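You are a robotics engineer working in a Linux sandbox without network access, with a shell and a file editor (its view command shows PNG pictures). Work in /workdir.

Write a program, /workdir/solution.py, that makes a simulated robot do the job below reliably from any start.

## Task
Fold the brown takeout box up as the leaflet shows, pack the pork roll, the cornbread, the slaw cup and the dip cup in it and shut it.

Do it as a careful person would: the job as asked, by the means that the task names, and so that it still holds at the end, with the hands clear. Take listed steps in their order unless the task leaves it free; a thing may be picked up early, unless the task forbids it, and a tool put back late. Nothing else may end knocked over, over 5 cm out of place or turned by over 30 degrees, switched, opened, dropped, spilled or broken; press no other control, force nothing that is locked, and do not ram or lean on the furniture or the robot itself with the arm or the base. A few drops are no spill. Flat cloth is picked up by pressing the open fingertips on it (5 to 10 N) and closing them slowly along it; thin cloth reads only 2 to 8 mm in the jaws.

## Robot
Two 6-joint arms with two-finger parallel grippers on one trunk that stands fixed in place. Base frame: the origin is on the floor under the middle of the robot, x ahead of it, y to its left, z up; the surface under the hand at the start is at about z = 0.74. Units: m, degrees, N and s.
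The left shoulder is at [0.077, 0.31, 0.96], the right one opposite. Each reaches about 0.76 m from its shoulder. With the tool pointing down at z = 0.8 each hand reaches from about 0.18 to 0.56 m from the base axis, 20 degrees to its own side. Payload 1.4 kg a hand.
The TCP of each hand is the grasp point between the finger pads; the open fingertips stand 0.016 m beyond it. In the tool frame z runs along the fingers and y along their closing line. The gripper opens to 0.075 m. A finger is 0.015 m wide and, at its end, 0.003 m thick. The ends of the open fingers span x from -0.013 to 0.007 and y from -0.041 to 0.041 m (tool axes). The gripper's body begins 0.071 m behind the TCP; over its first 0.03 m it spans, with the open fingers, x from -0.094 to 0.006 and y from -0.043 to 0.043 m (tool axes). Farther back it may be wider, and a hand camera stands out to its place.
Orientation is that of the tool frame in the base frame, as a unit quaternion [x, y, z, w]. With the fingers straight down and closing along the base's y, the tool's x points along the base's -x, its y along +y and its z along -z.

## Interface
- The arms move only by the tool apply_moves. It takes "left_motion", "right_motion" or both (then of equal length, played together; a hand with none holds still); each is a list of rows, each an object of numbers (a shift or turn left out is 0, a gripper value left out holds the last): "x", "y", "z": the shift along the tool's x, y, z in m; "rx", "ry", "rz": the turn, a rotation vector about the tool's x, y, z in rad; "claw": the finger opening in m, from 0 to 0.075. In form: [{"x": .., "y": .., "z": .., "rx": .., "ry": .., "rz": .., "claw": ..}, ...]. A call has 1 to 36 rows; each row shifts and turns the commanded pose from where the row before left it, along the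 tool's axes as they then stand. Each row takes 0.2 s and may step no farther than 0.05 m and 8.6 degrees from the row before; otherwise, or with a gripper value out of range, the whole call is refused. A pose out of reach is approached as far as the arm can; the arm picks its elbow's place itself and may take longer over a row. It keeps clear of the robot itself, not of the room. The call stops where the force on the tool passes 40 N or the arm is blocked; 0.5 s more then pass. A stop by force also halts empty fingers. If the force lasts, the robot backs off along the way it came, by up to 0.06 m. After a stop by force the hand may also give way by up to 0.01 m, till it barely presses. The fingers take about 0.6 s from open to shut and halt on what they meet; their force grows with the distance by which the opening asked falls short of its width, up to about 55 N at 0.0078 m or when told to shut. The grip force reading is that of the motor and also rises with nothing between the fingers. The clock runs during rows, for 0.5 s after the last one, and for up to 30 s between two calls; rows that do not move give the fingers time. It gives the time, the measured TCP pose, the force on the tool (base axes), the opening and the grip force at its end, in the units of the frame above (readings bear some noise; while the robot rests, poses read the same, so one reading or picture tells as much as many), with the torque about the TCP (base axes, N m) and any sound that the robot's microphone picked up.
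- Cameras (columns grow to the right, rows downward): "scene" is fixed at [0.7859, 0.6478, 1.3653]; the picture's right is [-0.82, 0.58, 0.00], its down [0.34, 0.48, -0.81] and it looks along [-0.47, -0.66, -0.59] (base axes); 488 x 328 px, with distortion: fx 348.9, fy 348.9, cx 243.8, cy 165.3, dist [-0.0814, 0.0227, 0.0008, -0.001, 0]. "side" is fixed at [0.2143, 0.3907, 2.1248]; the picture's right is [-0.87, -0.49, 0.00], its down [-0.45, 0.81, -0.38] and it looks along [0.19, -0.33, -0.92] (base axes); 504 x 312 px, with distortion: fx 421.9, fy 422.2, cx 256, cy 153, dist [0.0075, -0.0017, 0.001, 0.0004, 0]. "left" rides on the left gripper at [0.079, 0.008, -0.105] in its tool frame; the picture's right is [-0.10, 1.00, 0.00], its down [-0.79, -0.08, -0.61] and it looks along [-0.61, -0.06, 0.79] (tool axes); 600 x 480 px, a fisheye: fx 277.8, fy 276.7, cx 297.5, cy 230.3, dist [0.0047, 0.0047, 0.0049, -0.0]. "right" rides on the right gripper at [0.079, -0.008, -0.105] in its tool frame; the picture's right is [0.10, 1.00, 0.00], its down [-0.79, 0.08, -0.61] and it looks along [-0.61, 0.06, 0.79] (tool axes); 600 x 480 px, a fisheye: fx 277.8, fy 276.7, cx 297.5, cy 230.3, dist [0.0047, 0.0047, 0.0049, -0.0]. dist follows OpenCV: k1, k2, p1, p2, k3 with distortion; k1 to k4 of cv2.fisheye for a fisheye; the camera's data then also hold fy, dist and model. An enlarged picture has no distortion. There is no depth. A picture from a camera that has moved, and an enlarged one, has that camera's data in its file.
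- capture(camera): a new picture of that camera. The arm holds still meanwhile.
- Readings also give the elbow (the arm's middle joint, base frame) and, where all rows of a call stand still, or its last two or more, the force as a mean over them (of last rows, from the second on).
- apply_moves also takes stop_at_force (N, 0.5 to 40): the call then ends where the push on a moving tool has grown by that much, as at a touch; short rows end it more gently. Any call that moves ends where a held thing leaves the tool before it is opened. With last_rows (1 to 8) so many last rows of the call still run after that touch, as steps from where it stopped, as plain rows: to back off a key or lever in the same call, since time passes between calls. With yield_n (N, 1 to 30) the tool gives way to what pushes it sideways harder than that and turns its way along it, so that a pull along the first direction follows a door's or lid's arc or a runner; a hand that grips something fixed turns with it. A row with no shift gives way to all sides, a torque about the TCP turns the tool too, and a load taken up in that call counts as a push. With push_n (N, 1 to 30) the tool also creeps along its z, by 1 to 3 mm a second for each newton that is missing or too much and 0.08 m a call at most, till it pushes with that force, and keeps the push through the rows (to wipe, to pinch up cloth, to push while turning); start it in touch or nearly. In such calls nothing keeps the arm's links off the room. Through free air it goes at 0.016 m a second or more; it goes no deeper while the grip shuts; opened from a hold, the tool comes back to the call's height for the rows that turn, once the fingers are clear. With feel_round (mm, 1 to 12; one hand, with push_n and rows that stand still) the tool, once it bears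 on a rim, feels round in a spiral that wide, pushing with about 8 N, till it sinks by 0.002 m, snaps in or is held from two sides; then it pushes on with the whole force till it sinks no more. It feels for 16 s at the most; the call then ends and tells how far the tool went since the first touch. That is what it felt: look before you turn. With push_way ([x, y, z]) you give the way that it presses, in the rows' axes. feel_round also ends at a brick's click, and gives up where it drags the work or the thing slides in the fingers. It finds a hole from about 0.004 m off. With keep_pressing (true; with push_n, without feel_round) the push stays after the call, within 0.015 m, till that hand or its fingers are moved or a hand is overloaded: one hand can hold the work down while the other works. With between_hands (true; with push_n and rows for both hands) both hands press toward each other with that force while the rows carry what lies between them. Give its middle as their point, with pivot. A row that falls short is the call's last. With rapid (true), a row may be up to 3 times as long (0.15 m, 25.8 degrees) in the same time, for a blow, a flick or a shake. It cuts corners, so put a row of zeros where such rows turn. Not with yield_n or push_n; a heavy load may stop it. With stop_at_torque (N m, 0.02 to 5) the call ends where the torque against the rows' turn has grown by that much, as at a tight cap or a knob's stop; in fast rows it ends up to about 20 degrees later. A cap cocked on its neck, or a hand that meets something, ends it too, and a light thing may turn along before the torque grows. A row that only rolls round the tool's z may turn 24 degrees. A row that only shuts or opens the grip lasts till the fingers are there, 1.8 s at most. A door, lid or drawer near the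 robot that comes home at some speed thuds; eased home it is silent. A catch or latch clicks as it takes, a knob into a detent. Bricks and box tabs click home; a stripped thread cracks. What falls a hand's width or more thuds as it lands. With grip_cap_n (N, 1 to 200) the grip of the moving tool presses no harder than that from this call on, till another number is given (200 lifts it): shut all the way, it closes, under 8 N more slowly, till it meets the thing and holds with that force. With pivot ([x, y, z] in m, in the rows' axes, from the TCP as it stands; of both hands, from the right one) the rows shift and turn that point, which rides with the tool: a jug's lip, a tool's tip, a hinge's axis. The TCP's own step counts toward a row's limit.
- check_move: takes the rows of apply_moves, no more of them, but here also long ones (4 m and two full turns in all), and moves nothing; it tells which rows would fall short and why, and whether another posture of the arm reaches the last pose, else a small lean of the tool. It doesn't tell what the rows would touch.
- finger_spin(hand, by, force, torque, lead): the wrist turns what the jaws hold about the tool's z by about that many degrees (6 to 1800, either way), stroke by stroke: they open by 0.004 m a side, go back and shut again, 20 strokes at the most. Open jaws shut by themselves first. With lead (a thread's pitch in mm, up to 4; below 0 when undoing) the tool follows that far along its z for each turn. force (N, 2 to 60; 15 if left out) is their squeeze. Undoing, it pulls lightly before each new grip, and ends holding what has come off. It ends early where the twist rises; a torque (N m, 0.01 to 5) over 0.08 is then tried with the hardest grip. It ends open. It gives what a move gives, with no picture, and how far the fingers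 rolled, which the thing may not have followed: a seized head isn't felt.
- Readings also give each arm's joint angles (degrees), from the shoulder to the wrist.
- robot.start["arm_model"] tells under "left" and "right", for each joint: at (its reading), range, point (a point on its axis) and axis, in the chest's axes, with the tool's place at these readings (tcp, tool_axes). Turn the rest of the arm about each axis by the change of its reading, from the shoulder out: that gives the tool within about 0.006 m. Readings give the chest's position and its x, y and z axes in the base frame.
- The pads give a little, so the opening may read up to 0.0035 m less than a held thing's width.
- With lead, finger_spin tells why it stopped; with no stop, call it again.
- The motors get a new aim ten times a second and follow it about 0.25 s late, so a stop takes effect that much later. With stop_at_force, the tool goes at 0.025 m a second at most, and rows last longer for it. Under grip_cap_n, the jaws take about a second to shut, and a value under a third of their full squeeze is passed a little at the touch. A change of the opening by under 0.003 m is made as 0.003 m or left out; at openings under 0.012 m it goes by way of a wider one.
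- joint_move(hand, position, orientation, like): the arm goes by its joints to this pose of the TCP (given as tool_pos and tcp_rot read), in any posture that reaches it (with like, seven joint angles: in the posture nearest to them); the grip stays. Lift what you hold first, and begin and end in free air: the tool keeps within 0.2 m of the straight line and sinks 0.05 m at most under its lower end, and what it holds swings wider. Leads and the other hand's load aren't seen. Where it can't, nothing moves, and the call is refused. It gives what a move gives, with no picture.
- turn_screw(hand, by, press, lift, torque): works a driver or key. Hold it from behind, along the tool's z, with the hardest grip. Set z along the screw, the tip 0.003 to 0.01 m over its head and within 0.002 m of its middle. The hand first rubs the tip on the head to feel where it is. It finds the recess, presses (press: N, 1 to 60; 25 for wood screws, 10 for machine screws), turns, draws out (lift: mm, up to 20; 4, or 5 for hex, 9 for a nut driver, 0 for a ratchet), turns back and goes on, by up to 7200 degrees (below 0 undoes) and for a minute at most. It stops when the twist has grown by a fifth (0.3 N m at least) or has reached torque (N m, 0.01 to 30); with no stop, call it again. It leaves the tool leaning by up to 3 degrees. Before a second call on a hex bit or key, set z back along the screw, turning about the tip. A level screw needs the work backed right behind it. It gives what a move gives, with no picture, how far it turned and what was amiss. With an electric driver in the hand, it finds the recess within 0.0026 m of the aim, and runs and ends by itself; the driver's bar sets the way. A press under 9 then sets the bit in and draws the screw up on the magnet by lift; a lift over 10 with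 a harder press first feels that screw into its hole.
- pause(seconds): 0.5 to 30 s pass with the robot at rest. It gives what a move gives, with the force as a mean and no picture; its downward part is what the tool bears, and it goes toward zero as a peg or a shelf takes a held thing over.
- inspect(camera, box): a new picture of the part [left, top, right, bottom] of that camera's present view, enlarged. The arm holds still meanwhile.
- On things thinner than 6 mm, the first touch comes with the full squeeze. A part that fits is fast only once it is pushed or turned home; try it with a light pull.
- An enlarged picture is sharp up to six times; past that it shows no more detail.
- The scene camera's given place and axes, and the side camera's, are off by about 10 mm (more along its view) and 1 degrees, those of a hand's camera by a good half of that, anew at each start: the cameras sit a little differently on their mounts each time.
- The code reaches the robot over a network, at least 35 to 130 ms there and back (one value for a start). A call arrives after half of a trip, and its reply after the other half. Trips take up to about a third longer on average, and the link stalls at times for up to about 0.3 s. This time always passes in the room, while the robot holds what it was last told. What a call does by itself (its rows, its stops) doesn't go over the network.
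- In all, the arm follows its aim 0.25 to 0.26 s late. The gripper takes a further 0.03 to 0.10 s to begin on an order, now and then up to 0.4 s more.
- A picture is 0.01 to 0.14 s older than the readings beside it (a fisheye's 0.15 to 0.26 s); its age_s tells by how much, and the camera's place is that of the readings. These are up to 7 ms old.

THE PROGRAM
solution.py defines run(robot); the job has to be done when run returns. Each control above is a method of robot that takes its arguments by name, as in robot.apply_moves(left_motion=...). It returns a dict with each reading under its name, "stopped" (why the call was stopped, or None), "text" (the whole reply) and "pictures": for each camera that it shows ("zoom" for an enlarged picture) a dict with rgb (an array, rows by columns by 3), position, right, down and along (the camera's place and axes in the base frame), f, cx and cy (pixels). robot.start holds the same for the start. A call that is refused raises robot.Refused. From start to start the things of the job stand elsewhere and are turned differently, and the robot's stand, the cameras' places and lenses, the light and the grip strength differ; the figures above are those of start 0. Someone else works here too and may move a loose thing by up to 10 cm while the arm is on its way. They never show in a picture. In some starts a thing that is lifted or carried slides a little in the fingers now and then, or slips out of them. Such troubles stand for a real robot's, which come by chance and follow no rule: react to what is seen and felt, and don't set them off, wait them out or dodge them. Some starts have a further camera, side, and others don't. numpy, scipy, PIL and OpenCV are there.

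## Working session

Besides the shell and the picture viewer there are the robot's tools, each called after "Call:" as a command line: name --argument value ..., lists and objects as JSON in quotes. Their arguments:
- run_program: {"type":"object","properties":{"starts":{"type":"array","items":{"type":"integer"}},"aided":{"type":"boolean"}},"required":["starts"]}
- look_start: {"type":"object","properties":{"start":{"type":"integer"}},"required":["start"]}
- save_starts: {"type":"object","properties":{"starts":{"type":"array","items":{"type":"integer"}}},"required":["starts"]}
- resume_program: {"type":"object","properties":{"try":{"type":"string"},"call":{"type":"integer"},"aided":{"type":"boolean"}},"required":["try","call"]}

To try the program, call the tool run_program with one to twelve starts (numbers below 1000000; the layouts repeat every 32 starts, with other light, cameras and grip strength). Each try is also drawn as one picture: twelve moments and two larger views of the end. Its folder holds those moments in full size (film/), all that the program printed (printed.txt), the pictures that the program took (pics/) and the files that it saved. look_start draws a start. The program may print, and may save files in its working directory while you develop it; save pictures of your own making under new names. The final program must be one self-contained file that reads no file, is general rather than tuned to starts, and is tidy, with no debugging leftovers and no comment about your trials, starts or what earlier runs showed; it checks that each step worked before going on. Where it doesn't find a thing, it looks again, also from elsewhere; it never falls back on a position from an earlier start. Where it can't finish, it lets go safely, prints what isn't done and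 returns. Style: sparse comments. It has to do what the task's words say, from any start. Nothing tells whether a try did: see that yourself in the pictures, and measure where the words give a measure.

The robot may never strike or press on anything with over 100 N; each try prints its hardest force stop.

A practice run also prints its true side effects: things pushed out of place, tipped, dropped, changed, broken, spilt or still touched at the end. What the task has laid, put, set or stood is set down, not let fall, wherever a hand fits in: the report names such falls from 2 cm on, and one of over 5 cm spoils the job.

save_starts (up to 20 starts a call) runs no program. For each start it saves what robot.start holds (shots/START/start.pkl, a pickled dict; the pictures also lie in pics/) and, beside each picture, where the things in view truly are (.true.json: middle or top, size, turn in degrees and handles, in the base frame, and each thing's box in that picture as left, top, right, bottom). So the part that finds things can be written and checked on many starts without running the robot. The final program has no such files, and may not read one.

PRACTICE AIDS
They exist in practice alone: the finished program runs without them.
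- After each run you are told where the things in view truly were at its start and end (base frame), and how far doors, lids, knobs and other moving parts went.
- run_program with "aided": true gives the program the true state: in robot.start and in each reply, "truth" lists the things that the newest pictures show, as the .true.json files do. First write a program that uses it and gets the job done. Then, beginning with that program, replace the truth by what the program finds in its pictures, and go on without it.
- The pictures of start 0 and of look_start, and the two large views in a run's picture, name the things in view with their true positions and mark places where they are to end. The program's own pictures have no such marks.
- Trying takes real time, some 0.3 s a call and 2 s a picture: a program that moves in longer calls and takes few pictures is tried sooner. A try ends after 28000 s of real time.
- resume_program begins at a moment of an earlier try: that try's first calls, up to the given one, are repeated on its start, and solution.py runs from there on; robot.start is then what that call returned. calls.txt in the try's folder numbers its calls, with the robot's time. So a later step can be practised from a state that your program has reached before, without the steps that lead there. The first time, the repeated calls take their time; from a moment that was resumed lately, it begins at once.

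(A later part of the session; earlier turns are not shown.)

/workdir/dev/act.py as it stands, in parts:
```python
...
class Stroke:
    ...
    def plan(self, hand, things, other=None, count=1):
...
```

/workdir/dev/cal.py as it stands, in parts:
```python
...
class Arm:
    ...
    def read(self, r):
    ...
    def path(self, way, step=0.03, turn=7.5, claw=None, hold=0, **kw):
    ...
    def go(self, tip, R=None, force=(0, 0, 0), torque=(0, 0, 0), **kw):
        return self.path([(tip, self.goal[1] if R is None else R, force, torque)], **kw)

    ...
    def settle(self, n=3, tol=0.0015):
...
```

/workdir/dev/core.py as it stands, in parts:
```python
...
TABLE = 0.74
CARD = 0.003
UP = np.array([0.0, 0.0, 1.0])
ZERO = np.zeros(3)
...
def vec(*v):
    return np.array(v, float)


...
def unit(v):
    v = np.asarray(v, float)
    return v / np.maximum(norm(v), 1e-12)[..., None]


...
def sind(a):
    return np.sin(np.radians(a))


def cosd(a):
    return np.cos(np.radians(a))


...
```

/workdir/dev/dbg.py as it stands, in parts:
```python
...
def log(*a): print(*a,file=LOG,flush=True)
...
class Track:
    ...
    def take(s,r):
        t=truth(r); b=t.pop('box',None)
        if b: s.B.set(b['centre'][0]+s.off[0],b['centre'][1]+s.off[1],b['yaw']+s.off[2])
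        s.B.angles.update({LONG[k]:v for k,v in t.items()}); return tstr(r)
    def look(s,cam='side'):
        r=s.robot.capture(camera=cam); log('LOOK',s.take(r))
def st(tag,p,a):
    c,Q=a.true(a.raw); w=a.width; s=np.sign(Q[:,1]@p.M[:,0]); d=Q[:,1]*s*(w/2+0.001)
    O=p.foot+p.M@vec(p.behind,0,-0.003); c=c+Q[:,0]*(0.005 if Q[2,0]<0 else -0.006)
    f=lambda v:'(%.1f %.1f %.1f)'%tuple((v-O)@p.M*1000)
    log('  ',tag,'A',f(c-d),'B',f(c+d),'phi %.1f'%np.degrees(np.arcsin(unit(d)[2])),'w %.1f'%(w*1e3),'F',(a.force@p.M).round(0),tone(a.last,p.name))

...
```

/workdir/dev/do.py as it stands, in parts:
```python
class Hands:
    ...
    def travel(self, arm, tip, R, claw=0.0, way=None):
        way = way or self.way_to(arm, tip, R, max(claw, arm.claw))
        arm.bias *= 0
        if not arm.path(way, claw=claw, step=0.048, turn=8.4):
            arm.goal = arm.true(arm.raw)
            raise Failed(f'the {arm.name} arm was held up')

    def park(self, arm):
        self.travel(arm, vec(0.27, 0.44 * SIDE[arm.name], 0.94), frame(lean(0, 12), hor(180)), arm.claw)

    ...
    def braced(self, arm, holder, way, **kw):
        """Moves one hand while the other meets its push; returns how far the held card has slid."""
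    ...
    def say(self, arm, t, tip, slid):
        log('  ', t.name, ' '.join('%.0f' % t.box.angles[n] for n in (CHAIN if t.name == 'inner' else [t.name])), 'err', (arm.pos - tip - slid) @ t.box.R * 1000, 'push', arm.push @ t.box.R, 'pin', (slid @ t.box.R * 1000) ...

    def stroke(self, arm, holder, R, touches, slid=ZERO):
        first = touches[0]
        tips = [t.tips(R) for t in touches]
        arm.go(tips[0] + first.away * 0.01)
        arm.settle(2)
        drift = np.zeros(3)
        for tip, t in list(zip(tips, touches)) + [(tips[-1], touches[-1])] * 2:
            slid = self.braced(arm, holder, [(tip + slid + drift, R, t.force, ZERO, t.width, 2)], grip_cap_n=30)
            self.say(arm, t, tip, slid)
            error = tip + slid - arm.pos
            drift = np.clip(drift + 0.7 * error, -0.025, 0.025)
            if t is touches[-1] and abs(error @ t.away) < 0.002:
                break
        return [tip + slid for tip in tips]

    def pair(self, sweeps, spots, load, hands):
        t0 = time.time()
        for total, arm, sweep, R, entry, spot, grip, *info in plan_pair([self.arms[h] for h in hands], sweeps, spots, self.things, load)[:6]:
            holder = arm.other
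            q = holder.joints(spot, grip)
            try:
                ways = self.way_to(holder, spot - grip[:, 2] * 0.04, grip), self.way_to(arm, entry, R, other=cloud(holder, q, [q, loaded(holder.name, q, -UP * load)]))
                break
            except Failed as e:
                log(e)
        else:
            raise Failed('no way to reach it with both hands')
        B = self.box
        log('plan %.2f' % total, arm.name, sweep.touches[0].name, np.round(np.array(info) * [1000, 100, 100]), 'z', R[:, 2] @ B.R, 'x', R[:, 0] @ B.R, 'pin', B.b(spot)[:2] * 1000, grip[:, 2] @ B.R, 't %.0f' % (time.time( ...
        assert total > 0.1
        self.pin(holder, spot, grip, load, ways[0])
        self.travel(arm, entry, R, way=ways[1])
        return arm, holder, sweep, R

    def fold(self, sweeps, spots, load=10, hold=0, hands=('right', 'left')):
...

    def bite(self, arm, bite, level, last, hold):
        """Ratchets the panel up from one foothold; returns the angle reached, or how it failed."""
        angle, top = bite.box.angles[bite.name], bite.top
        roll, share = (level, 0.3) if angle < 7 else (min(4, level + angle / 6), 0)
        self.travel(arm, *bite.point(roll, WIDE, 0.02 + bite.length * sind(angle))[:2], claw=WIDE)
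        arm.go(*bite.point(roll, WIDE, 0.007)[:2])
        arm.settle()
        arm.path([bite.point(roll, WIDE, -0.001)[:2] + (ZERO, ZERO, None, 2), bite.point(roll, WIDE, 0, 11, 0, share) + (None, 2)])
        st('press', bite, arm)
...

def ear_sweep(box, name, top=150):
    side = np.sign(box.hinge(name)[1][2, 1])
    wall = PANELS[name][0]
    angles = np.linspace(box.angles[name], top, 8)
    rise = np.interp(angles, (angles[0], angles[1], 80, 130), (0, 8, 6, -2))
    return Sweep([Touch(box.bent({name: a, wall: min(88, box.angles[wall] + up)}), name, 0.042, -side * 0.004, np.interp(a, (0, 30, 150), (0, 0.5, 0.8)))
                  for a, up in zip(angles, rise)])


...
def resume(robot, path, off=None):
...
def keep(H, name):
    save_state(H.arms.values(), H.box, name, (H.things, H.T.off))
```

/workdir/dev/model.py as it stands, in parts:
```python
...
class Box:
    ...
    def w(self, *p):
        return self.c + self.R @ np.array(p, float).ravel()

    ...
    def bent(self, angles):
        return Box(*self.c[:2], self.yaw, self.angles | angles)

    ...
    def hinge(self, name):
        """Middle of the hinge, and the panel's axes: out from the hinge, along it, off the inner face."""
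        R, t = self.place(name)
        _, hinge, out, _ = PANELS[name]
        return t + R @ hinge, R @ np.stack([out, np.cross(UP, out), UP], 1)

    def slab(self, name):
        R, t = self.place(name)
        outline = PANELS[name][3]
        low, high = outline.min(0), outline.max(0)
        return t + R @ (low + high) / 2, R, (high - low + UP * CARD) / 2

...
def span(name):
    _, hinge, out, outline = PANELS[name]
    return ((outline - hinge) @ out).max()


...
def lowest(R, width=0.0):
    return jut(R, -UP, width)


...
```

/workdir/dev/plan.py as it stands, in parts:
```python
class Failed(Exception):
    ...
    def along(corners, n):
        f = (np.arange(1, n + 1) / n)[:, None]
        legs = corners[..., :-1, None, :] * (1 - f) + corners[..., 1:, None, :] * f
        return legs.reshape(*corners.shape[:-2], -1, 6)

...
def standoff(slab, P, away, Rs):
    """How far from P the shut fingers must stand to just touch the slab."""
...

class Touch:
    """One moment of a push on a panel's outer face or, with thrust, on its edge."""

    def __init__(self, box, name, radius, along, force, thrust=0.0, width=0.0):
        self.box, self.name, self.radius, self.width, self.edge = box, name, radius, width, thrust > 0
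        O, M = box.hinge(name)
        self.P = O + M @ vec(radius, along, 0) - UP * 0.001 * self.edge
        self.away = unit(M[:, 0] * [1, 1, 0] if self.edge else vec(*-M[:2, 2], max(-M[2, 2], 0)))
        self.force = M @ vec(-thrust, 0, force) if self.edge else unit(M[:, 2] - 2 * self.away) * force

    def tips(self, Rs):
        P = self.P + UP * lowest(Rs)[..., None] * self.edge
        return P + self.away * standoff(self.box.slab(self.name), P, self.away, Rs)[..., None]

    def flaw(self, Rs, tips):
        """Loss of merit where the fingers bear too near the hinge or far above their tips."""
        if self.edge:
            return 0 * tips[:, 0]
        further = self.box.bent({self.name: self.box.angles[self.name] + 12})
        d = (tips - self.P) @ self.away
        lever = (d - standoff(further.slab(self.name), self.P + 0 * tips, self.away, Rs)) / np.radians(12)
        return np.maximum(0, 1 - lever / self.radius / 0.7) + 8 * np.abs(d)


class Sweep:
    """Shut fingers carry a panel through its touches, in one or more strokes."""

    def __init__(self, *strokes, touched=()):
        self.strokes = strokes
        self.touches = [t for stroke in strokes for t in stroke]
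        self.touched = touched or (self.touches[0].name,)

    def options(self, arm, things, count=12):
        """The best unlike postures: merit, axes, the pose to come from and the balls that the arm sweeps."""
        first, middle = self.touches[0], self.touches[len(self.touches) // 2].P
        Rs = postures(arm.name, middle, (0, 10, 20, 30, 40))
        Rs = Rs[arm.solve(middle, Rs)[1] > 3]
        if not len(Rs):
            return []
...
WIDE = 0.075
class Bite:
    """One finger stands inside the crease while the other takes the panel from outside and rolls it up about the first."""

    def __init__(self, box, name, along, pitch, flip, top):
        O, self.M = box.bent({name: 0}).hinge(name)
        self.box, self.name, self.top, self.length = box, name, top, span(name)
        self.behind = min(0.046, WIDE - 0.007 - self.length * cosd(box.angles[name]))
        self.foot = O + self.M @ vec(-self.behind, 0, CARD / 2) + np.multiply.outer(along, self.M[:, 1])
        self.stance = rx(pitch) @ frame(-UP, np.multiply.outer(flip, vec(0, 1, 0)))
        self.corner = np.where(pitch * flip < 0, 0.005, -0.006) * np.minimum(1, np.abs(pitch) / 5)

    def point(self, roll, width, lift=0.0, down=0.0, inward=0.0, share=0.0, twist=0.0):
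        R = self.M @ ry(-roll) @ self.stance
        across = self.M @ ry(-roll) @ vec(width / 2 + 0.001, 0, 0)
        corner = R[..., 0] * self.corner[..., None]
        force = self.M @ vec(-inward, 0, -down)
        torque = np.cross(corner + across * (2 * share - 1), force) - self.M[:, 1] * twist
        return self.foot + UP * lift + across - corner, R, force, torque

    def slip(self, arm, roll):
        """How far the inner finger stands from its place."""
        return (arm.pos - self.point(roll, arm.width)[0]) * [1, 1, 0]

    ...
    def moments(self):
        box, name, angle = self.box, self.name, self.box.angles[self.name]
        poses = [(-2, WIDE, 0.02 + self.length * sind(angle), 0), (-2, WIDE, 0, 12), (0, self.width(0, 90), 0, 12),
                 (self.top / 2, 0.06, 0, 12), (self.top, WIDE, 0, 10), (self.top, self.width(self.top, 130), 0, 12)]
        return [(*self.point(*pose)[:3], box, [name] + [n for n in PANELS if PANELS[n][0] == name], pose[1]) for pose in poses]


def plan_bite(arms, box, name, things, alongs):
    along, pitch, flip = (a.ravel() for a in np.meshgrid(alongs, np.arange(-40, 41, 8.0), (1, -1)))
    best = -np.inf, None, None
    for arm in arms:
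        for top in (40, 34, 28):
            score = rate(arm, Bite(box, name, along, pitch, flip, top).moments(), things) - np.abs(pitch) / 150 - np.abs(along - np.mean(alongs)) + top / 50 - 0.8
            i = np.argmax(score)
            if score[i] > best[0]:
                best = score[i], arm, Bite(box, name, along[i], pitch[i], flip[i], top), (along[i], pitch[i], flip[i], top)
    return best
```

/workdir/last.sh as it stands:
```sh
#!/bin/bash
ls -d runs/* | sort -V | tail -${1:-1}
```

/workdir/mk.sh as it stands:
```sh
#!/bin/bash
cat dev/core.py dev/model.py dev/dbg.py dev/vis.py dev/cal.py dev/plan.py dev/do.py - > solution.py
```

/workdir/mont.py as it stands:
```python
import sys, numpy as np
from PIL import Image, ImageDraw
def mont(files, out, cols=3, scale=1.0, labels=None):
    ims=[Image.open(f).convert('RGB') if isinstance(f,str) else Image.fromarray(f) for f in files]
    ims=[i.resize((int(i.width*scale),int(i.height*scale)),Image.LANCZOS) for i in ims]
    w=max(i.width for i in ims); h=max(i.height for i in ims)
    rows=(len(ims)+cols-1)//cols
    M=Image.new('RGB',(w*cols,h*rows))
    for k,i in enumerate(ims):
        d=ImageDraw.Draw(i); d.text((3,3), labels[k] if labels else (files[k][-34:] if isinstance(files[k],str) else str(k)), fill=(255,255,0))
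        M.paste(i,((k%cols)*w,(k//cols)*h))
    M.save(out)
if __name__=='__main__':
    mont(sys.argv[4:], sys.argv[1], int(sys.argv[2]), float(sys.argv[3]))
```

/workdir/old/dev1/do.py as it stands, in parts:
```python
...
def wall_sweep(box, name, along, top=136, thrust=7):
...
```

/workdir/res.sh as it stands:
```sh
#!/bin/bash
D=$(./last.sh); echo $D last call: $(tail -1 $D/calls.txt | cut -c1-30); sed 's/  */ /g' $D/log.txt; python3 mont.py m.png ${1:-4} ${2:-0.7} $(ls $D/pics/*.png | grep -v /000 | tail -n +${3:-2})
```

Call:
resume_program --try "025_start17" --call 41 --aided true

```text
start 17: the program ran to its end; ended at 117 s after 27 calls; force stops 0; side effects: none; picture: runs/052_start17/film.png
truly, at the start (base frame, m): brown takeout box middle [0.412, -0.213, 0.741], turned 175.0 degrees; pork roll middle [0.495, 0.037, 0.759], turned -2.0 degrees; brown takeout box inside top [0.412, -0.215, 0.743], turned 175.0 degrees; cornbread middle [0.349, 0.072, 0.757], turned 54.0 degrees; slaw cup middle [0.577, 0.185, 0.76], turned -172.0 degrees; dip cup middle [0.459, 0.211, 0.756], turned 15.0 degrees; brown takeout box right side middle [0.285, -0.203, 0.741], turned to 0.0 degrees (shut 90.0, open 0.0); brown takeout box right front ear middle [0.294, -0.086, 0.741], turned to -0.0 degrees (shut 90.0, open 0.0); brown takeout box front wall middle [0.422, -0.095, 0.741], turned to -0.0 degrees (shut 90.0, open 0.0); brown takeout box wall top middle [0.424, -0.066, 0.741], turned to -0.0 degrees (shut 90.0, open 0.0); brown takeout box right back ear middle [0.275, -0.32, 0.741], turned to 0.0 degrees (shut 90.0, open 0.0); brown takeout box inner wall middle [0.426, -0.036, 0.741], turned to -0.0 degrees (shut 90.0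, open 0.0); brown takeout box back wall middle [0.403, -0.331, 0.741], turned to -0.0 degrees (shut 90.0, open 0.0); brown takeout box left side middle [0.54, -0.223, 0.741], turned to 0.0 degrees (shut 90.0, open 0.0); brown takeout box left front ear middle [0.549, -0.106, 0.741], turned to -0.0 degrees (shut 90.0, open 0.0); brown takeout box right lid wing middle [0.276, -0.438, 0.741], turned to 0.0 degrees (shut 90.0, open 0.0)
truly, at the end (base frame, m): brown takeout box middle [0.413, -0.214, 0.741], turned 176.0 degrees; pork roll middle [0.495, 0.037, 0.759], turned -2.0 degrees; brown takeout box inside top [0.413, -0.215, 0.743], turned 176.0 degrees; cornbread middle [0.349, 0.072, 0.757], turned 54.0 degrees; slaw cup middle [0.577, 0.185, 0.76], turned -172.0 degrees; dip cup middle [0.459, 0.211, 0.756], turned 15.0 degrees; brown takeout box right side middle [0.289, -0.205, 0.756], turned to 32.2 degrees (shut 90.0, open 0.0); brown takeout box right front ear middle [0.298, -0.088, 0.756], turned to 0.0 degrees (shut 90.0, open 0.0); brown takeout box right back ear middle [0.281, -0.322, 0.756], turned to 0.0 degrees (shut 90.0, open 0.0); brown takeout box front wall middle [0.421, -0.096, 0.742], turned to 0.3 degrees (shut 90.0, open 0.0); brown takeout box back wall middle [0.404, -0.332, 0.742], turned to 0.2 degrees (shut 90.0, open 0.0); brown takeout box wall top middle [0.424, -0.066, 0.742], turned to 0.0 degrees (shut 90.0, open 0.0); brown takeout box inner wall middle [0.426, -0.037, 0.742], turned to 0.0 degrees (shut 90.0, open 0.0); brown takeout box right lid wing middle [0.279, -0.439, 0.742], turned to 0.0 degrees (shut 90.0, open 0.0); brown takeout box left side middle [0.541, -0.223, 0.741], turned to 0.0 degrees (shut 90.0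, open 0.0); brown takeout box lid middle [0.396, -0.444, 0.742], turned to -0.2 degrees (shut 90.0, open 0.0)
truly, parts that move: brown takeout box right side turns from 90 (shut) to 0 (open) degrees: 0 at the start, 0 to 68.1 on the way, 32.2 at the end; brown takeout box right front ear turns from 90 (shut) to 0 (open) degrees: -0 at the start, -0 to -0 on the way, 0 at the end; brown takeout box front wall turns from 90 (shut) to 0 (open) degrees: -0 at the start, -0 to 0.3 on the way, 0.3 at the end; brown takeout box wall top turns from 90 (shut) to 0 (open) degrees: -0 at the start, -0 to -0 on the way, 0 at the end; brown takeout box right back ear turns from 90 (shut) to 0 (open) degrees: 0 at the start, 0 to 0 on the way, 0 at the end; brown takeout box inner wall turns from 90 (shut) to 0 (open) degrees: -0 at the start, -0 to -0 on the way, 0 at the end; brown takeout box back wall turns from 90 (shut) to 0 (open) degrees: -0 at the start, -0 to 0.2 on the way, 0.2 at the end; brown takeout box left side turns from 90 (shut) to 0 (open) degrees: 0 at the start, 0 to 0 on the way, 0 at the end
```

Call:
resume_program --try "025_start17" --call 41 --aided true

```text
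start 17: the program ran to its end; ended at 119 s after 29 calls; force stops 0; side effects: none; picture: runs/053_start17/film.png
truly, at the start (base frame, m): brown takeout box middle [0.412, -0.213, 0.741], turned 175.0 degrees; pork roll middle [0.495, 0.037, 0.759], turned -2.0 degrees; brown takeout box inside top [0.412, -0.215, 0.743], turned 175.0 degrees; cornbread middle [0.349, 0.072, 0.757], turned 54.0 degrees; slaw cup middle [0.577, 0.185, 0.76], turned -172.0 degrees; dip cup middle [0.459, 0.211, 0.756], turned 15.0 degrees; brown takeout box right side middle [0.285, -0.203, 0.741], turned to 0.0 degrees (shut 90.0, open 0.0); brown takeout box right front ear middle [0.294, -0.086, 0.741], turned to -0.0 degrees (shut 90.0, open 0.0); brown takeout box front wall middle [0.422, -0.095, 0.741], turned to -0.0 degrees (shut 90.0, open 0.0); brown takeout box wall top middle [0.424, -0.066, 0.741], turned to -0.0 degrees (shut 90.0, open 0.0); brown takeout box right back ear middle [0.275, -0.32, 0.741], turned to 0.0 degrees (shut 90.0, open 0.0); brown takeout box inner wall middle [0.426, -0.036, 0.741], turned to -0.0 degrees (shut 90.0, open 0.0); brown takeout box back wall middle [0.403, -0.331, 0.741], turned to -0.0 degrees (shut 90.0, open 0.0); brown takeout box left side middle [0.54, -0.223, 0.741], turned to 0.0 degrees (shut 90.0, open 0.0); brown takeout box left front ear middle [0.549, -0.106, 0.741], turned to -0.0 degrees (shut 90.0, open 0.0); brown takeout box right lid wing middle [0.276, -0.438, 0.741], turned to 0.0 degrees (shut 90.0, open 0.0)
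truly, at the end (base frame, m): brown takeout box middle [0.414, -0.213, 0.741], turned 176.0 degrees; pork roll middle [0.495, 0.037, 0.759], turned -2.0 degrees; brown takeout box inside top [0.414, -0.215, 0.743], turned 176.0 degrees; cornbread middle [0.349, 0.072, 0.757], turned 54.0 degrees; slaw cup middle [0.577, 0.185, 0.76], turned -172.0 degrees; dip cup middle [0.459, 0.211, 0.756], turned 15.0 degrees; brown takeout box right side middle [0.288, -0.204, 0.752], turned to 24.2 degrees (shut 90.0, open 0.0); brown takeout box right front ear middle [0.297, -0.087, 0.752], turned to 0.0 degrees (shut 90.0, open 0.0); brown takeout box right back ear middle [0.279, -0.321, 0.752], turned to 0.1 degrees (shut 90.0, open 0.0); brown takeout box front wall middle [0.423, -0.095, 0.742], turned to 0.2 degrees (shut 90.0, open 0.0); brown takeout box back wall middle [0.405, -0.331, 0.742], turned to 0.0 degrees (shut 90.0, open 0.0); brown takeout box wall top middle [0.425, -0.066, 0.742], turned to -0.0 degrees (shut 90.0, open 0.0); brown takeout box inner wall middle [0.427, -0.036, 0.742], turned to -0.0 degrees (shut 90.0, open 0.0); brown takeout box right lid wing middle [0.279, -0.439, 0.742], turned to 0.0 degrees (shut 90.0, open 0.0); brown takeout box left side middle [0.541, -0.223, 0.742], turned to 0.1 degrees (shut 90.0, open 0.0); brown takeout box lid middle [0.396, -0.444, 0.742], turned to -0.0 degrees (shut 90.0, open 0.0)
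truly, parts that move: brown takeout box right side turns from 90 (shut) to 0 (open) degrees: 0 at the start, 0 to 56.9 on the way, 24.2 at the end; brown takeout box right front ear turns from 90 (shut) to 0 (open) degrees: -0 at the start, -0 to -0 on the way, 0 at the end; brown takeout box front wall turns from 90 (shut) to 0 (open) degrees: -0 at the start, -0 to 0.2 on the way, 0.2 at the end; brown takeout box wall top turns from 90 (shut) to 0 (open) degrees: -0 at the start, -0 to -0 on the way, -0 at the end; brown takeout box right back ear turns from 90 (shut) to 0 (open) degrees: 0 at the start, 0 to 0.1 on the way, 0.1 at the end; brown takeout box inner wall turns from 90 (shut) to 0 (open) degrees: -0 at the start, -0 to -0 on the way, -0 at the end; brown takeout box back wall turns from 90 (shut) to 0 (open) degrees: -0 at the start, -0 to 0.1 on the way, 0 at the end; brown takeout box left side turns from 90 (shut) to 0 (open) degrees: 0 at the start, 0 to 0.1 on the way, 0.1 at the end
```

```bash
cd /workdir; for d in $(./last.sh 3); do sed 's/  */ /g' $d/log.txt; done
```

```text
variant 0 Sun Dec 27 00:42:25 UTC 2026

 press A (-14.1 1.3 2.7) B (62.9 1.7 0.1) phi -1.9 w 75.0 F [-1. -2. 8.] [412 -213 175] 0
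 close A (-13.4 2.0 2.9) B (54.9 2.2 0.7) phi -1.9 w 66.4 F [ 4. -1. 9.] [411 -213 176] 0
 roll 16.4 A (-9.8 2.0 3.0) B (54.1 2.3 2.1) phi -0.8 w 61.9 F [ 9. 0. 17.] [411 -213 176] 2
 roll 15.8 A (-7.3 2.0 3.2) B (53.7 2.5 5.6) phi 2.2 w 59.1 F [ 7. 2. 18.] [412 -213 176] 5
 roll 12.8 A (-5.7 1.7 3.3) B (52.1 2.2 14.1) phi 10.6 w 56.8 F [ 6. 1. 17.] [412 -213 176] 14
 roll 9.4 A (-3.9 1.5 3.6) B (50.0 2.1 20.1) phi 17.0 w 54.3 F [ 4. 1. 16.] [412 -213 176] 21
 roll 7.2 A (-4.5 1.3 4.1) B (47.2 1.8 25.7) phi 22.6 w 54.0 F [ 4. 1. 16.] [412 -213 176] 27
 roll 4.9 A (-4.8 1.4 4.2) B (43.7 1.9 31.1) phi 29.0 w 53.5 F [ 2. 1. 12.] [412 -213 176] 34
 roll 0.0 A (-2.4 2.0 4.5) B (28.7 2.1 25.6) phi 34.1 w 35.6 F [ 2. -0. 12.] [413 -214 176] 13
[414 -214 742 175 t0] rs=13
 press A (-18.9 2.3 2.8) B (58.1 1.7 3.2) phi 0.3 w 75.0 F [ 1. -0. 10.] [414 -214 175] 13
 close A (-16.5 2.4 2.7) B (52.7 1.7 3.4) phi 0.5 w 67.2 F [ 5. 0. 14.] [414 -214 175] 14
 roll 4.3 A (-16.9 2.4 2.8) B (52.0 1.7 4.5) phi 1.4 w 66.9 F [ 8. 0. 20.] [414 -214 175] 15
 roll 9.9 A (-15.1 2.2 2.9) B (51.4 1.5 8.1) phi 4.5 w 64.7 F [ 6. 0. 16.] [415 -214 175] 20
 roll 6.8 A (-15.1 2.0 3.1) B (49.7 1.4 14.7) phi 10.1 w 63.8 F [ 5. -1. 18.] [415 -214 175] 27
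 roll 4.6 A (-13.7 2.2 3.8) B (45.6 1.8 21.6) phi 16.7 w 59.9 F [ 4. 1. 16.] [416 -214 175] 34
 roll 4.6 A (-12.4 2.7 4.1) B (41.2 2.3 26.2) phi 22.4 w 56.0 F [ 3. 0. 14.] [418 -215 175] 38
 roll 5.4 A (-10.3 2.7 4.4) B (37.4 2.5 30.7) phi 28.8 w 52.4 F [ 3. -1. 14.] [420 -215 175] 41
 roll 4.7 A (-8.3 2.4 4.8) B (33.6 2.5 33.8) phi 34.7 w 49.0 F [ 2. -0. 12.] [422 -216 175] 42
[423 -216 741 175 t0] rs=17
 press A (-17.0 0.1 2.4) B (59.8 0.4 3.6) phi 0.9 w 74.8 F [-0. 1. 13.] [423 -216 175] 17
 close A (-13.7 0.6 3.5) B (52.1 0.5 5.1) phi 1.4 w 63.8 F [ 3. 2. 13.] [424 -216 175] 18
 roll 12.0 A (-11.3 0.9 3.0) B (50.8 0.8 6.2) phi 3.0 w 60.2 F [ 4. 1. 18.] [424 -216 175] 20
 roll 12.6 A (-7.9 0.8 3.3) B (50.3 0.8 9.4) phi 5.9 w 56.6 F [ 7. 1. 21.] [424 -216 175] 23
 roll 4.4 A (-6.0 0.9 3.2) B (48.2 1.0 14.1) phi 11.4 w 53.2 F [ 6. 2. 16.] [425 -216 175] 29
 roll 3.6 A (-4.5 1.2 4.0) B (44.7 1.2 19.4) phi 17.4 w 49.6 F [ 3. -0. 16.] [427 -217 175] 34
 roll 21.3 A (-3.9 1.0 5.0) B (41.5 1.0 25.0) phi 23.7 w 47.6 F [ 5. 2. 17.] [427 -217 175] 41
 roll 6.8 A (-4.1 1.0 5.2) B (38.7 1.2 29.5) phi 29.5 w 47.3 F [ 4. 0. 15.] [427 -217 175] 46
 roll 6.5 A (-5.4 0.9 5.4) B (34.8 1.1 34.0) phi 35.4 w 47.3 F [ 5. 0. 14.] [427 -217 175] 52
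[428 -217 741 175 t0] rs=22
 press A (-18.9 1.1 2.7) B (58.0 0.7 5.7) phi 2.3 w 75.0 F [ 1. -2. 9.] [428 -217 175] 22
 close A (-19.2 1.0 2.9) B (52.4 0.6 5.7) phi 2.3 w 69.7 F [ 4. 1. 13.] [427 -217 175] 22
 roll 5.5 A (-19.8 1.3 2.7) B (51.8 0.9 5.8) phi 2.5 w 69.7 F [ 6. 0. 17.] [427 -217 175] 23
 roll 8.0 A (-17.8 1.2 3.0) B (50.5 0.8 10.3) phi 6.0 w 66.6 F [ 6. 0. 16.] [428 -217 175] 27
 roll 6.5 A (-16.0 1.2 3.2) B (47.9 1.0 15.0) phi 10.5 w 63.0 F [ 4. 0. 15.] [429 -217 175] 33
 roll 5.2 A (-12.9 1.7 3.8) B (43.3 1.4 20.5) phi 16.5 w 56.6 F [ 3. 0. 14.] [431 -218 175] 38
 roll 8.0 A (-7.8 1.6 4.6) B (38.6 1.6 24.2) phi 23.0 w 48.4 F [ 2. -1. 13.] [435 -219 175] 40
 roll 8.5 A (-8.5 2.0 4.6) B (35.7 1.9 28.8) phi 28.7 w 48.4 F [ 4. 1. 14.] [435 -219 175] 45
 roll 7.9 A (-9.1 2.0 4.7) B (32.1 2.0 33.3) phi 34.8 w 48.2 F [ 5. 1. 15.] [435 -219 175] 52
[436 -219 741 175 t0] rs=23
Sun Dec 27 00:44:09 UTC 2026

variant 1 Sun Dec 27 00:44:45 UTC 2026

 press A (-13.5 0.3 2.6) B (63.4 0.1 0.4) phi -1.7 w 75.0 F [ 1. -0. 9.] [412 -213 175] 0
 close A (-13.0 0.7 2.7) B (55.0 0.3 0.2) phi -2.1 w 66.1 F [ 5. 1. 13.] [411 -213 176] 0
 roll 0.1 A (-14.4 0.2 4.0) B (26.3 -0.2 30.4) phi 32.9 w 46.5 F [ 2. 1. 21.] [411 -213 176] 6
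[410 -213 741 176 t0] rs=6
 press A (-18.8 1.9 3.1) B (57.7 1.6 0.3) phi -2.1 w 74.5 F [-1. -1. 11.] [410 -213 176] 6
 close A (-16.3 1.9 2.9) B (54.9 1.7 1.1) phi -1.5 w 69.2 F [ 3. -1. 14.] [409 -213 176] 7
 roll 4.4 A (-13.6 2.3 4.4) B (36.3 2.2 37.8) phi 33.8 w 58.0 F [ 2. -1. 20.] [410 -213 176] 50
[410 -213 741 176 t0] rs=21
 press A (-15.8 0.9 2.8) B (61.1 0.9 6.1) phi 2.5 w 75.0 F [-1. -1. 8.] [410 -213 176] 21
 close A (-16.0 1.1 3.0) B (52.4 1.2 5.6) phi 2.2 w 66.4 F [ 4. -0. 12.] [410 -213 176] 21
 roll 6.0 A (-14.0 1.0 4.2) B (32.2 1.1 36.4) phi 34.8 w 54.3 F [-0. -1. 19.] [411 -213 176] 61
[411 -213 741 176 t0] rs=28
 press A (-20.1 3.5 2.8) B (56.6 2.7 6.9) phi 3.1 w 74.8 F [-0. -1. 10.] [411 -213 176] 28
 close A (-18.6 3.6 3.1) B (49.4 2.7 6.7) phi 3.1 w 66.1 F [ 3. -0. 12.] [411 -213 176] 29
 roll 6.8 A (-17.2 2.5 4.3) B (28.1 2.2 35.8) phi 34.8 w 53.2 F [ 4. 1. 23.] [413 -214 176] 68
[413 -214 741 176 t0] rs=32
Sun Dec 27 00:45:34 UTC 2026

variant 2 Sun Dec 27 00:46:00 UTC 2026

 press A (-15.7 0.8 3.1) B (61.3 1.0 0.2) phi -2.2 w 75.0 F [-1. -0. 9.] [412 -213 175] 0
 close A (-12.0 1.3 2.8) B (54.3 1.6 0.7) phi -1.8 w 64.4 F [ 2. -1. 6.] [412 -213 176] 1
 roll 0.1 A (-12.4 0.6 4.4) B (24.5 0.5 28.4) phi 33.0 w 42.0 F [ 1. 1. 15.] [411 -213 176] 0
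[411 -213 741 176 t0] 
 press A (-16.0 1.9 3.0) B (61.0 1.8 0.4) phi -1.9 w 75.0 F [-2. -1. 11.] [411 -213 176] 0
 close A (-15.4 1.9 2.7) B (55.5 1.8 0.6) phi -1.7 w 68.9 F [ 5. 1. 15.] [410 -213 176] 0
 roll 0.0 A (-11.4 1.1 4.8) B (25.9 1.2 29.2) phi 33.1 w 42.6 F [ 1. 1. 12.] [409 -213 176] 12
[409 -213 741 176 t0] rs=12
 press A (-14.5 0.8 2.6) B (62.0 0.7 3.3) phi 0.5 w 74.5 F [-1. 0. 9.] [409 -213 176] 12
 close A (-11.7 1.0 3.0) B (53.8 0.9 3.8) phi 0.7 w 63.6 F [ 3. 0. 12.] [409 -213 176] 13
 roll 4.4 A (-11.8 1.4 4.6) B (35.4 1.4 37.2) phi 34.7 w 55.4 F [ 5. 1. 13.] [411 -213 176] 48
[412 -213 741 176 t0] rs=19
 press A (-16.6 2.1 2.5) B (60.3 2.0 4.7) phi 1.6 w 75.0 F [-1. 0. 10.] [412 -213 176] 19
 close A (-15.6 1.9 3.0) B (53.6 1.7 5.0) phi 1.7 w 67.2 F [ 5. 2. 14.] [411 -213 176] 20
 roll 2.5 A (-14.4 2.1 4.7) B (33.5 2.1 37.9) phi 34.7 w 56.3 F [ 5. 2. 14.] [413 -214 176] 57
[414 -213 741 176 t0] rs=24
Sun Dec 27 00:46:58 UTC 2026
```

```bash
cd /workdir
python3 - <<'E'
s=open('/workdir/dev/plan.py').read()
s=s.replace("def __init__(self, box, name, along, pitch, flip, top):","def __init__(self, box, name, along, pitch, flip, top, behind=0.046):")
s=s.replace("self.behind = min(0.046, WIDE","self.behind = min(behind, WIDE")
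s=s.replace("def plan_bite(arms, box, name, things, alongs):","def plan_bite(arms, box, name, things, alongs, behind=0.046):")
s=s.replace("Bite(box, name, along, pitch, flip, top).moments()","Bite(box, name, along, pitch, flip, top, behind).moments()").replace("flip[i], top), (along[i], pitch[i], flip[i], top)","flip[i], top, behind), vec(along[i] * 1000, pitch[i], flip[i], top)")
open('/workdir/dev/plan.py','w').write(s)
s=open('/workdir/dev/do.py').read()
a=s.index("    def bite(self"); b=s.index("CHAIN = ")
s=s[:a]+'''    def land(self, arm, bite, roll, share):
        self.travel(arm, *bite.point(roll, WIDE, 0.02 + bite.length * sind(bite.box.angles[bite.name]))[:2], claw=WIDE)
        arm.go(*bite.point(roll, WIDE, 0.007)[:2])
        arm.settle()
        arm.path([bite.point(roll, WIDE, -0.001)[:2] + (ZERO, ZERO, None, 2), bite.point(roll, WIDE, 0, 9, 0, share) + (None, 2)])
        st('press', bite, arm)

    def let_go(self, arm, bite, roll):
        bite.foot = bite.foot + 0.7 * bite.slip(arm, roll)
        arm.path([bite.point(roll, arm.width, 0, 8), bite.point(roll, WIDE, 0, 5) + (WIDE, 3), bite.point(roll * 0.7, WIDE, 0.008)[:2], bite.point(0, WIDE, 0.07)[:2]], grip_cap_n=200)

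    def nip(self, arm, bite, level):
        """Takes the panel between its edge and the crease and rolls it up; tells how that went."""
        angle, top = bite.box.angles[bite.name], bite.top
        roll, share = (level, 0.4) if angle < 7 else (min(2, level + angle / 8), 0)
        self.land(arm, bite, roll, share)
        width = bite.length * cosd(angle) + 0.005
        bite.foot = bite.foot + bite.M[:, 0] * (bite.behind - 0.005)
        arm.path([bite.point(roll, width, 0, 9, 0, share) + (width, 3)], hold=1, grip_cap_n=200)
        grip = arm.last[arm.name + '_finger_force']
        st('close %.0f' % grip, bite, arm)
        if grip < 2.5:
            result = 'low' if bite.slip(arm, roll) @ bite.M[:, 0] > 0.002 else 'high'
            self.let_go(arm, bite, roll)
            return result
        bite.foot = bite.foot + 0.7 * bite.slip(arm, roll)
        way = [bite.point(roll, width, 0, 22, 1, share) + (None, 2), bite.point(roll + 0.5, width, 0, 22, 1) + (width - 0.0035, 2)]
        way += [bite.point(r, width - 0.002, 0, 22 - r / 6, 1 - r / 20, 0, 0.2) for r in np.linspace(4, top, 7)]
        arm.path(way, hold=2)
        grip = arm.last[arm.name + '_finger_force']
        st('top %.0f' % grip, bite, arm)
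        self.let_go(arm, bite, top)
        return 'lifted' if grip > 1.5 else 'slipped'

    def lift(self, name, alongs, goal=13, hands=('right', 'left'), watch=None):
        level = -2.0
        for attempt in range(6):
            angle = sum(self.box.angles[n] for n in watch or [name])
            if angle >= goal:
                break
            score, arm, bite, info = plan_bite([self.arms[h] for h in hands], self.box, name, self.things, alongs, 0.011)
            log('NIP', name, '%.0f' % angle, arm.name, '%.2f' % score, info, 'level %.1f' % level)
            assert score > 0.2
            hands = (arm.name,)
            result = self.nip(arm, bite, level)
            level += {'high': -0.9, 'low': 0.9, 'slipped': -0.4}.get(result, 0)
            log(result, self.T.take(arm.last))
            self.T.look(arm.name)
        self.park(arm)


'''+s[b:]
s=s.replace("def ear_sweep",'''def wall_sweep(box, name, along, top=136):
    start, length = box.angles[name], span(name)
    angles = np.linspace(start, top, max(4, int((top - start) / 15)))
    return Sweep([Touch(box.bent({name: a}), name, length - np.interp(a, (10, 45, 100, 125), (0.023, 0.017, 0.015, 0.011)), along,
                        np.interp(a - start, (0, 15, 100), (0.3, 1, 2.5))) for a in angles])


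def ear_sweep''')
open('/workdir/dev/do.py','w').write(s)
E
./mk.sh <<'E'
def run(robot):
    H,L,R,B=resume(robot,'/workdir/runs/025_start17/cal.pkl',(0.412,-0.213,175))
    try:
        for n in ('near','far'):
            H.lift(n,(-0.04,0,0.04))
            H.fold([wall_sweep(B,n,a) for a in (-0.04,0,0.04)],[B.w(x,y,CARD) for x in (-0.04,0.04) for y in (-0.13,-0.06,0)],load=12,hold=15)
        keep(H,'s2')
    except (Failed,AssertionError) as e:
        log('FAIL',e)
    robot.capture(camera='scene')
E
```

```text
(no output)
```

Call:
resume_program --try "025_start17" --call 41 --aided true

```text
start 17: the program ran to its end; ended at 229 s after 74 calls; force stops 0; side effects: none; picture: runs/054_start17/film.png
truly, at the start (base frame, m): brown takeout box middle [0.412, -0.213, 0.741], turned 175.0 degrees; pork roll middle [0.495, 0.037, 0.759], turned -2.0 degrees; brown takeout box inside top [0.412, -0.215, 0.743], turned 175.0 degrees; cornbread middle [0.349, 0.072, 0.757], turned 54.0 degrees; slaw cup middle [0.577, 0.185, 0.76], turned -172.0 degrees; dip cup middle [0.459, 0.211, 0.756], turned 15.0 degrees; brown takeout box right side middle [0.285, -0.203, 0.741], turned to 0.0 degrees (shut 90.0, open 0.0); brown takeout box right front ear middle [0.294, -0.086, 0.741], turned to -0.0 degrees (shut 90.0, open 0.0); brown takeout box front wall middle [0.422, -0.095, 0.741], turned to -0.0 degrees (shut 90.0, open 0.0); brown takeout box wall top middle [0.424, -0.066, 0.741], turned to -0.0 degrees (shut 90.0, open 0.0); brown takeout box right back ear middle [0.275, -0.32, 0.741], turned to 0.0 degrees (shut 90.0, open 0.0); brown takeout box inner wall middle [0.426, -0.036, 0.741], turned to -0.0 degrees (shut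 90.0, open 0.0); brown takeout box back wall middle [0.403, -0.331, 0.741], turned to -0.0 degrees (shut 90.0, open 0.0); brown takeout box left side middle [0.54, -0.223, 0.741], turned to 0.0 degrees (shut 90.0, open 0.0); brown takeout box left front ear middle [0.549, -0.106, 0.741], turned to -0.0 degrees (shut 90.0, open 0.0); brown takeout box right lid wing middle [0.276, -0.438, 0.741], turned to 0.0 degrees (shut 90.0, open 0.0)
truly, at the end (base frame, m): brown takeout box middle [0.409, -0.214, 0.741], turned 176.0 degrees; pork roll middle [0.495, 0.037, 0.759], turned -2.0 degrees; brown takeout box inside top [0.409, -0.215, 0.743], turned 176.0 degrees; cornbread middle [0.349, 0.072, 0.757], turned 54.0 degrees; slaw cup middle [0.577, 0.185, 0.76], turned -172.0 degrees; dip cup middle [0.459, 0.211, 0.756], turned 15.0 degrees; brown takeout box right lid wing middle [0.273, -0.439, 0.742], turned to 0.0 degrees (shut 90.0, open 0.0); brown takeout box right back ear middle [0.273, -0.321, 0.749], turned to 0.1 degrees (shut 90.0, open 0.0); brown takeout box lid middle [0.391, -0.444, 0.741], turned to 0.0 degrees (shut 90.0, open 0.0); brown takeout box lid flap middle [0.383, -0.552, 0.742], turned to 0.0 degrees (shut 90.0, open 0.0); brown takeout box back wall middle [0.4, -0.331, 0.741], turned to -0.0 degrees (shut 90.0, open 0.0); brown takeout box right side middle [0.282, -0.204, 0.749], turned to 15.5 degrees (shut 90.0, open 0.0); brown takeout box left back ear middle [0.506, -0.339, 0.768], turned to -1.4 degrees (shut 90.0, open 0.0); brown takeout box left lid wing middle [0.508, -0.457, 0.742], turned to 0.0 degrees (shut 90.0, open 0.0); brown takeout box left side middle [0.514, -0.222, 0.768], turned to 80.3 degrees (shut 90.0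, open 0.0); brown takeout box right front ear middle [0.291, -0.087, 0.749], turned to -0.1 degrees (shut 90.0, open 0.0)
truly, parts that move: brown takeout box right side turns from 90 (shut) to 0 (open) degrees: 0 at the start, 0 to 40.8 on the way, 15.5 at the end; brown takeout box right front ear turns from 90 (shut) to 0 (open) degrees: -0 at the start, -0.1 to -0 on the way, -0.1 at the end; brown takeout box front wall turns from 90 (shut) to 0 (open) degrees: -0 at the start, -0 to 0.5 on the way, 0.1 at the end; brown takeout box wall top turns from 90 (shut) to 0 (open) degrees: -0 at the start, -0 to -0 on the way, -0 at the end; brown takeout box right back ear turns from 90 (shut) to 0 (open) degrees: 0 at the start, 0 to 0.1 on the way, 0.1 at the end; brown takeout box inner wall turns from 90 (shut) to 0 (open) degrees: -0 at the start, -0 to -0 on the way, -0 at the end; brown takeout box back wall turns from 90 (shut) to 0 (open) degrees: -0 at the start, -0 to 0.1 on the way, -0 at the end; brown takeout box left side turns from 90 (shut) to 0 (open) degrees: 0 at the start, 0 to 135.1 on the way, 80.3 at the end
```

```bash
cd /workdir; ./res.sh 5 0.5
```

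```text
runs/054_start17 last call: 115 229.2 s capture
NIP near 0 right 0.84 [40. 0. -1. 34.] level -2.0
 press A (-10.3 -4.4 3.1) B (66.6 -4.5 0.4) phi -2.0 w 75.0 F [ 0. 0. 12.] [412 -213 175] 0
 close 6 A (-10.4 -4.4 3.1) B (50.4 -4.5 0.8) phi -2.1 w 58.8 F [ 5. 2. 14.] [410 -213 176] 1
 top 4 A (-12.8 -4.3 4.3) B (34.8 -4.6 36.0) phi 33.7 w 55.2 F [ 0. -1. 19.] [410 -213 176] 41
lifted [410 -213 741 176 t0] rs=16
LOOK [410 -213 741 176 t0] rs=16
plan 0.77 left near [46. 82. 90.] z [-0.1 0.5 -0.9] x [ 0.1 -0.9 -0.5] pin [-40. 0.] [ 0. -0.6 -0.8] t 4
 near 16 err [-2.8 4.8 1.7] push [-0.1 -0.3 -0.5] pin [-0. -0.1] [410 -213 741 176 t0] rs=16
 near 33 err [ 0.5 1.7 -5.8] push [ 0. -3.2 5.1] pin [ 0.2 -0.1] [410 -213 741 176 t0] rs=16
 near 50 err [-6.6 0.9 2. ] push [ 0.2 -2.6 4.4] pin [ 0.3 -0.1] [410 -213 741 176 t0] rs=16
 near 67 err [-5.2 -1.6 -0.5] push [ 0.3 -2.2 3.2] pin [ 0.4 -0.1] [410 -213 741 176 t0] rs=16
 near 84 err [-6.6 1.8 8.9] push [-0.3 -0.1 -1. ] pin [ 0.5 -0.2] [410 -213 741 176 t0] rs=16
 near 102 err [-1.2 -4.4 -2.7] push [-0.3 -0.2 -0.5] pin [ 0.9 -0.1] [410 -213 741 176 t0] rs=16
 near 119 err [ 0.7 -3.8 -4.2] push [-0.2 -0.2 -0.7] pin [ 0.9 -0.1] [410 -213 741 176 t0] rs=16
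 near 136 err [ 4.1 -3.3 -6.4] push [ 0. -0.4 -0.4] pin [ 0.6 -0.1] [410 -213 741 176 t0] rs=16
LOOK [410 -213 741 176 t0] rs=16
NIP far 0 right 1.00 [ 0. 0. 1. 40.] level -2.0
 press A (-10.1 3.2 3.6) B (66.9 2.9 1.1) phi -1.9 w 75.0 F [-6. 1. 11.] [410 -213 176] 0
 close 7 A (-10.6 3.2 3.8) B (50.4 2.9 1.8) phi -1.9 w 59.1 F [ 3. 1. 11.] [410 -213 176] 1
 top 0 A (-15.3 4.4 1.4) B (27.7 4.7 36.5) phi 39.3 w 53.5 F [-3. 0. 12.] [410 -213 176] 7
slipped [409 -213 741 176 t0] ls=7 rs=16
LOOK [409 -213 741 176 t0] ls=7 rs=16
NIP far 7 right 1.00 [ 0. 0. 1. 40.] level -2.4
 press A (-11.3 4.6 3.8) B (65.5 4.6 0.9) phi -2.2 w 74.8 F [-2. -0. 12.] [409 -213 176] 7
 close 5 A (-10.5 5.0 3.8) B (49.9 4.9 1.6) phi -2.0 w 58.5 F [ 2. -1. 10.] [410 -213 175] 8
 top 0 A (-15.7 3.5 1.1) B (27.1 3.7 36.4) phi 39.5 w 53.5 F [-1. -0. 13.] [410 -213 175] 52
slipped [409 -214 741 176 t0] ls=23 rs=16
LOOK [409 -214 741 176 t0] ls=23 rs=16
plan 0.75 right far [49. 84. 86.] z [-0.2 -0.1 -1. ] x [ 0.1 -1. 0. ] pin [ 40. -60.] [-0.3 0.1 -0.9] t 2
 far 23 err [-3.3 0.2 -4.4] push [1.3 0.7 2.7] pin [-0. -0.4] [409 -214 741 176 t0] ls=23 rs=16
 far 42 err [-2.6 0.7 -1.1] push [2.4 0.7 3.1] pin [-0.2 -0.5] [409 -214 741 176 t0] ls=35 rs=16
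 far 61 err [-5.3 1.2 -0.4] push [3.3 0.7 3.5] pin [-0.4 -0.4] [409 -214 741 176 t0] ls=48 rs=16
 far 79 err [-7.5 0.9 3.9] push [4.4 0.5 3.1] pin [-0.6 -0.6] [409 -214 741 176 t0] ls=63 rs=16
 far 98 err [-6.8 0.9 7.6] push [ 4.7 -0. 1. ] pin [-0.7 -0.9] [409 -214 741 176 t0] ls=84 rs=16
 far 117 err [2.7 0.7 4.9] push [ 3.6 -0.6 -1.9] pin [-0.7 -0.8] [409 -214 741 176 t0] ls=112 rs=16
 far 136 err [ 2.4 0.8 -0.6] push [ 3.1 -0.6 -2. ] pin [-0.5 -0.6] [409 -214 741 176 t0] lbe=-1 lfe=-1 ls=135 rs=16
 far 136 err [ 2.6 0.7 -0.9] push [ 2.9 -0.8 -2.4] pin [-0.5 -0.6] [409 -214 741 176 t0] lbe=-1 lfe=-1 ls=135 rs=16
 far 136 err [ 1.7 0.2 -0.8] push [ 2.5 -1.3 -4.3] pin [-0.5 -0.6] [409 -214 741 176 t0] lbe=-1 lfe=-1 ls=135 rs=16
LOOK [409 -214 741 176 t0] lbe=-1 ls=80 rs=16
```

```bash
cd /workdir; python3 - <<'E'
s=open('/workdir/dev/plan.py').read()
a=s.index("class Touch:"); b=s.index("class Sweep:")
s=s[:a]+'''class Touch:
    """One moment of a push on a panel's outer face, with a thrust toward its hinge."""

    def __init__(self, box, name, radius, along, force, thrust=0.0, width=0.0):
        self.box, self.name, self.radius, self.width, self.thrust = box, name, radius, width, thrust
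        O, M = box.hinge(name)
        self.P = O + M @ vec(radius, along, 0)
        self.away = unit(vec(*-M[:2, 2], max(-M[2, 2], 0)))
        self.force = M @ vec(-thrust, 0, force)

    def level(self, Rs):
        return self.P + UP * np.maximum(0, TABLE + 0.0015 + lowest(Rs) - self.P[2])[..., None]

    def tips(self, Rs):
        P = self.level(Rs)
        return P + self.away * standoff(self.box.slab(self.name), P, self.away, Rs)[..., None]

    def flaw(self, Rs, tips):
        """Loss of merit where the fingers bear too near the hinge or far above their tips."""
        further, P = self.box.bent({self.name: self.box.angles[self.name] + 12}), self.level(Rs)
        d = (tips - P) @ self.away
        lever = (d - standoff(further.slab(self.name), P, self.away, Rs)) / np.radians(12)
        return 6 * np.abs(d) + (0 if self.thrust else np.maximum(0, 1 - lever / self.radius / 0.7))


'''+s[b:]
s=s.replace('''    """Shut fingers carry a panel through its touches, in one or more strokes."""

    def __init__(self, *strokes, touched=()):
        self.strokes = strokes
        self.touches = [t for stroke in strokes for t in stroke]
        self.touched = touched or (self.touches[0].name,)''','''    """Shut fingers carry a panel through its touches."""

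    def __init__(self, touches, touched=()):
        self.touches, self.touched = touches, touched or (touches[0].name,)''')
open('/workdir/dev/plan.py','w').write(s)
s=open('/workdir/dev/do.py').read()
a=s.index("    def stroke("); b=s.index("    def pair(")
s=s[:a]+'''    def stroke(self, arm, holder, R, touches):
        first = touches[0]
        tips = [t.tips(R) for t in touches]
        arm.go(tips[0] + first.away * 0.012)
        arm.settle(2)
        slid, drift, found = ZERO, ZERO, ZERO
        if first.thrust:
            slid = self.braced(arm, holder, [(tips[0] - first.away * 0.004, R, ZERO, ZERO, None, 3), (tips[0], R, -first.away * first.thrust, ZERO, None, 3)])
            self.say(arm, first, tips[0], slid)
            found = first.away * np.clip((arm.pos - slid - tips[0]) @ first.away, -0.008, 0.008)
        for tip, t in list(zip(tips, touches))[1:] + [(tips[-1], touches[-1])] * 2:
            slid = self.braced(arm, holder, [(tip + slid + found + drift, R, t.force, ZERO, t.width, 2)], grip_cap_n=30)
            self.say(arm, t, tip, slid)
            error = tip + slid + found - arm.pos
            drift = np.clip(drift + 0.7 * error, -0.025, 0.025)
            if t is touches[-1] and abs(error @ t.away) < 0.002:
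                break
        return [tip + slid + found for tip in tips]

'''+s[b:]
a=s.index("def wall_sweep"); b=s.index("def ear_sweep")
s=s[:a]+'''def wall_sweep(box, name, along, top=136):
    start, length = box.angles[name], span(name)
    angles = np.linspace(start, top, max(4, int((top - start) / 14)))
    return Sweep([Touch(box.bent({name: a}), name, length - np.interp(a, (15, 25, 45, 100, 125), (0.05, 0.032, 0.019, 0.015, 0.011)), along,
                        np.interp(a - start, (0, 15, 100), (0.5, 1.2, 2.5)), np.interp(a, (30, 65), (3, 0))) for a in angles])


'''+s[b:]
open('/workdir/dev/do.py','w').write(s)
E
./mk.sh <<'E'
def run(robot):
    H,L,R,B=resume(robot,'/workdir/runs/054_start17/s2.pkl')
    try:
        H.fold([wall_sweep(B,'near',a) for a in (-0.04,0,0.04)],[B.w(x,y,CARD) for x in (-0.04,0.04) for y in (-0.13,-0.06,0)],load=12,hold=15)
        keep(H,'s2')
        for n in ('near back ear','far back ear','near front ear','far front ear'):
            ys=(-0.17,-0.12,-0.06) if 'back' in n else (0.06,0.12,0.2)
            H.fold([ear_sweep(B,n)],[B.w(x,y,CARD) for x in (-0.05,0,0.05) for y in ys+(0,)],load=8,hold=3,hands=('right','left') if 'back' in n else ('left','right'))
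            keep(H,'s3')
    except (Failed,AssertionError) as e:
        log('FAIL',e)
    robot.capture(camera='scene')
E
```

```text
(no output)
```

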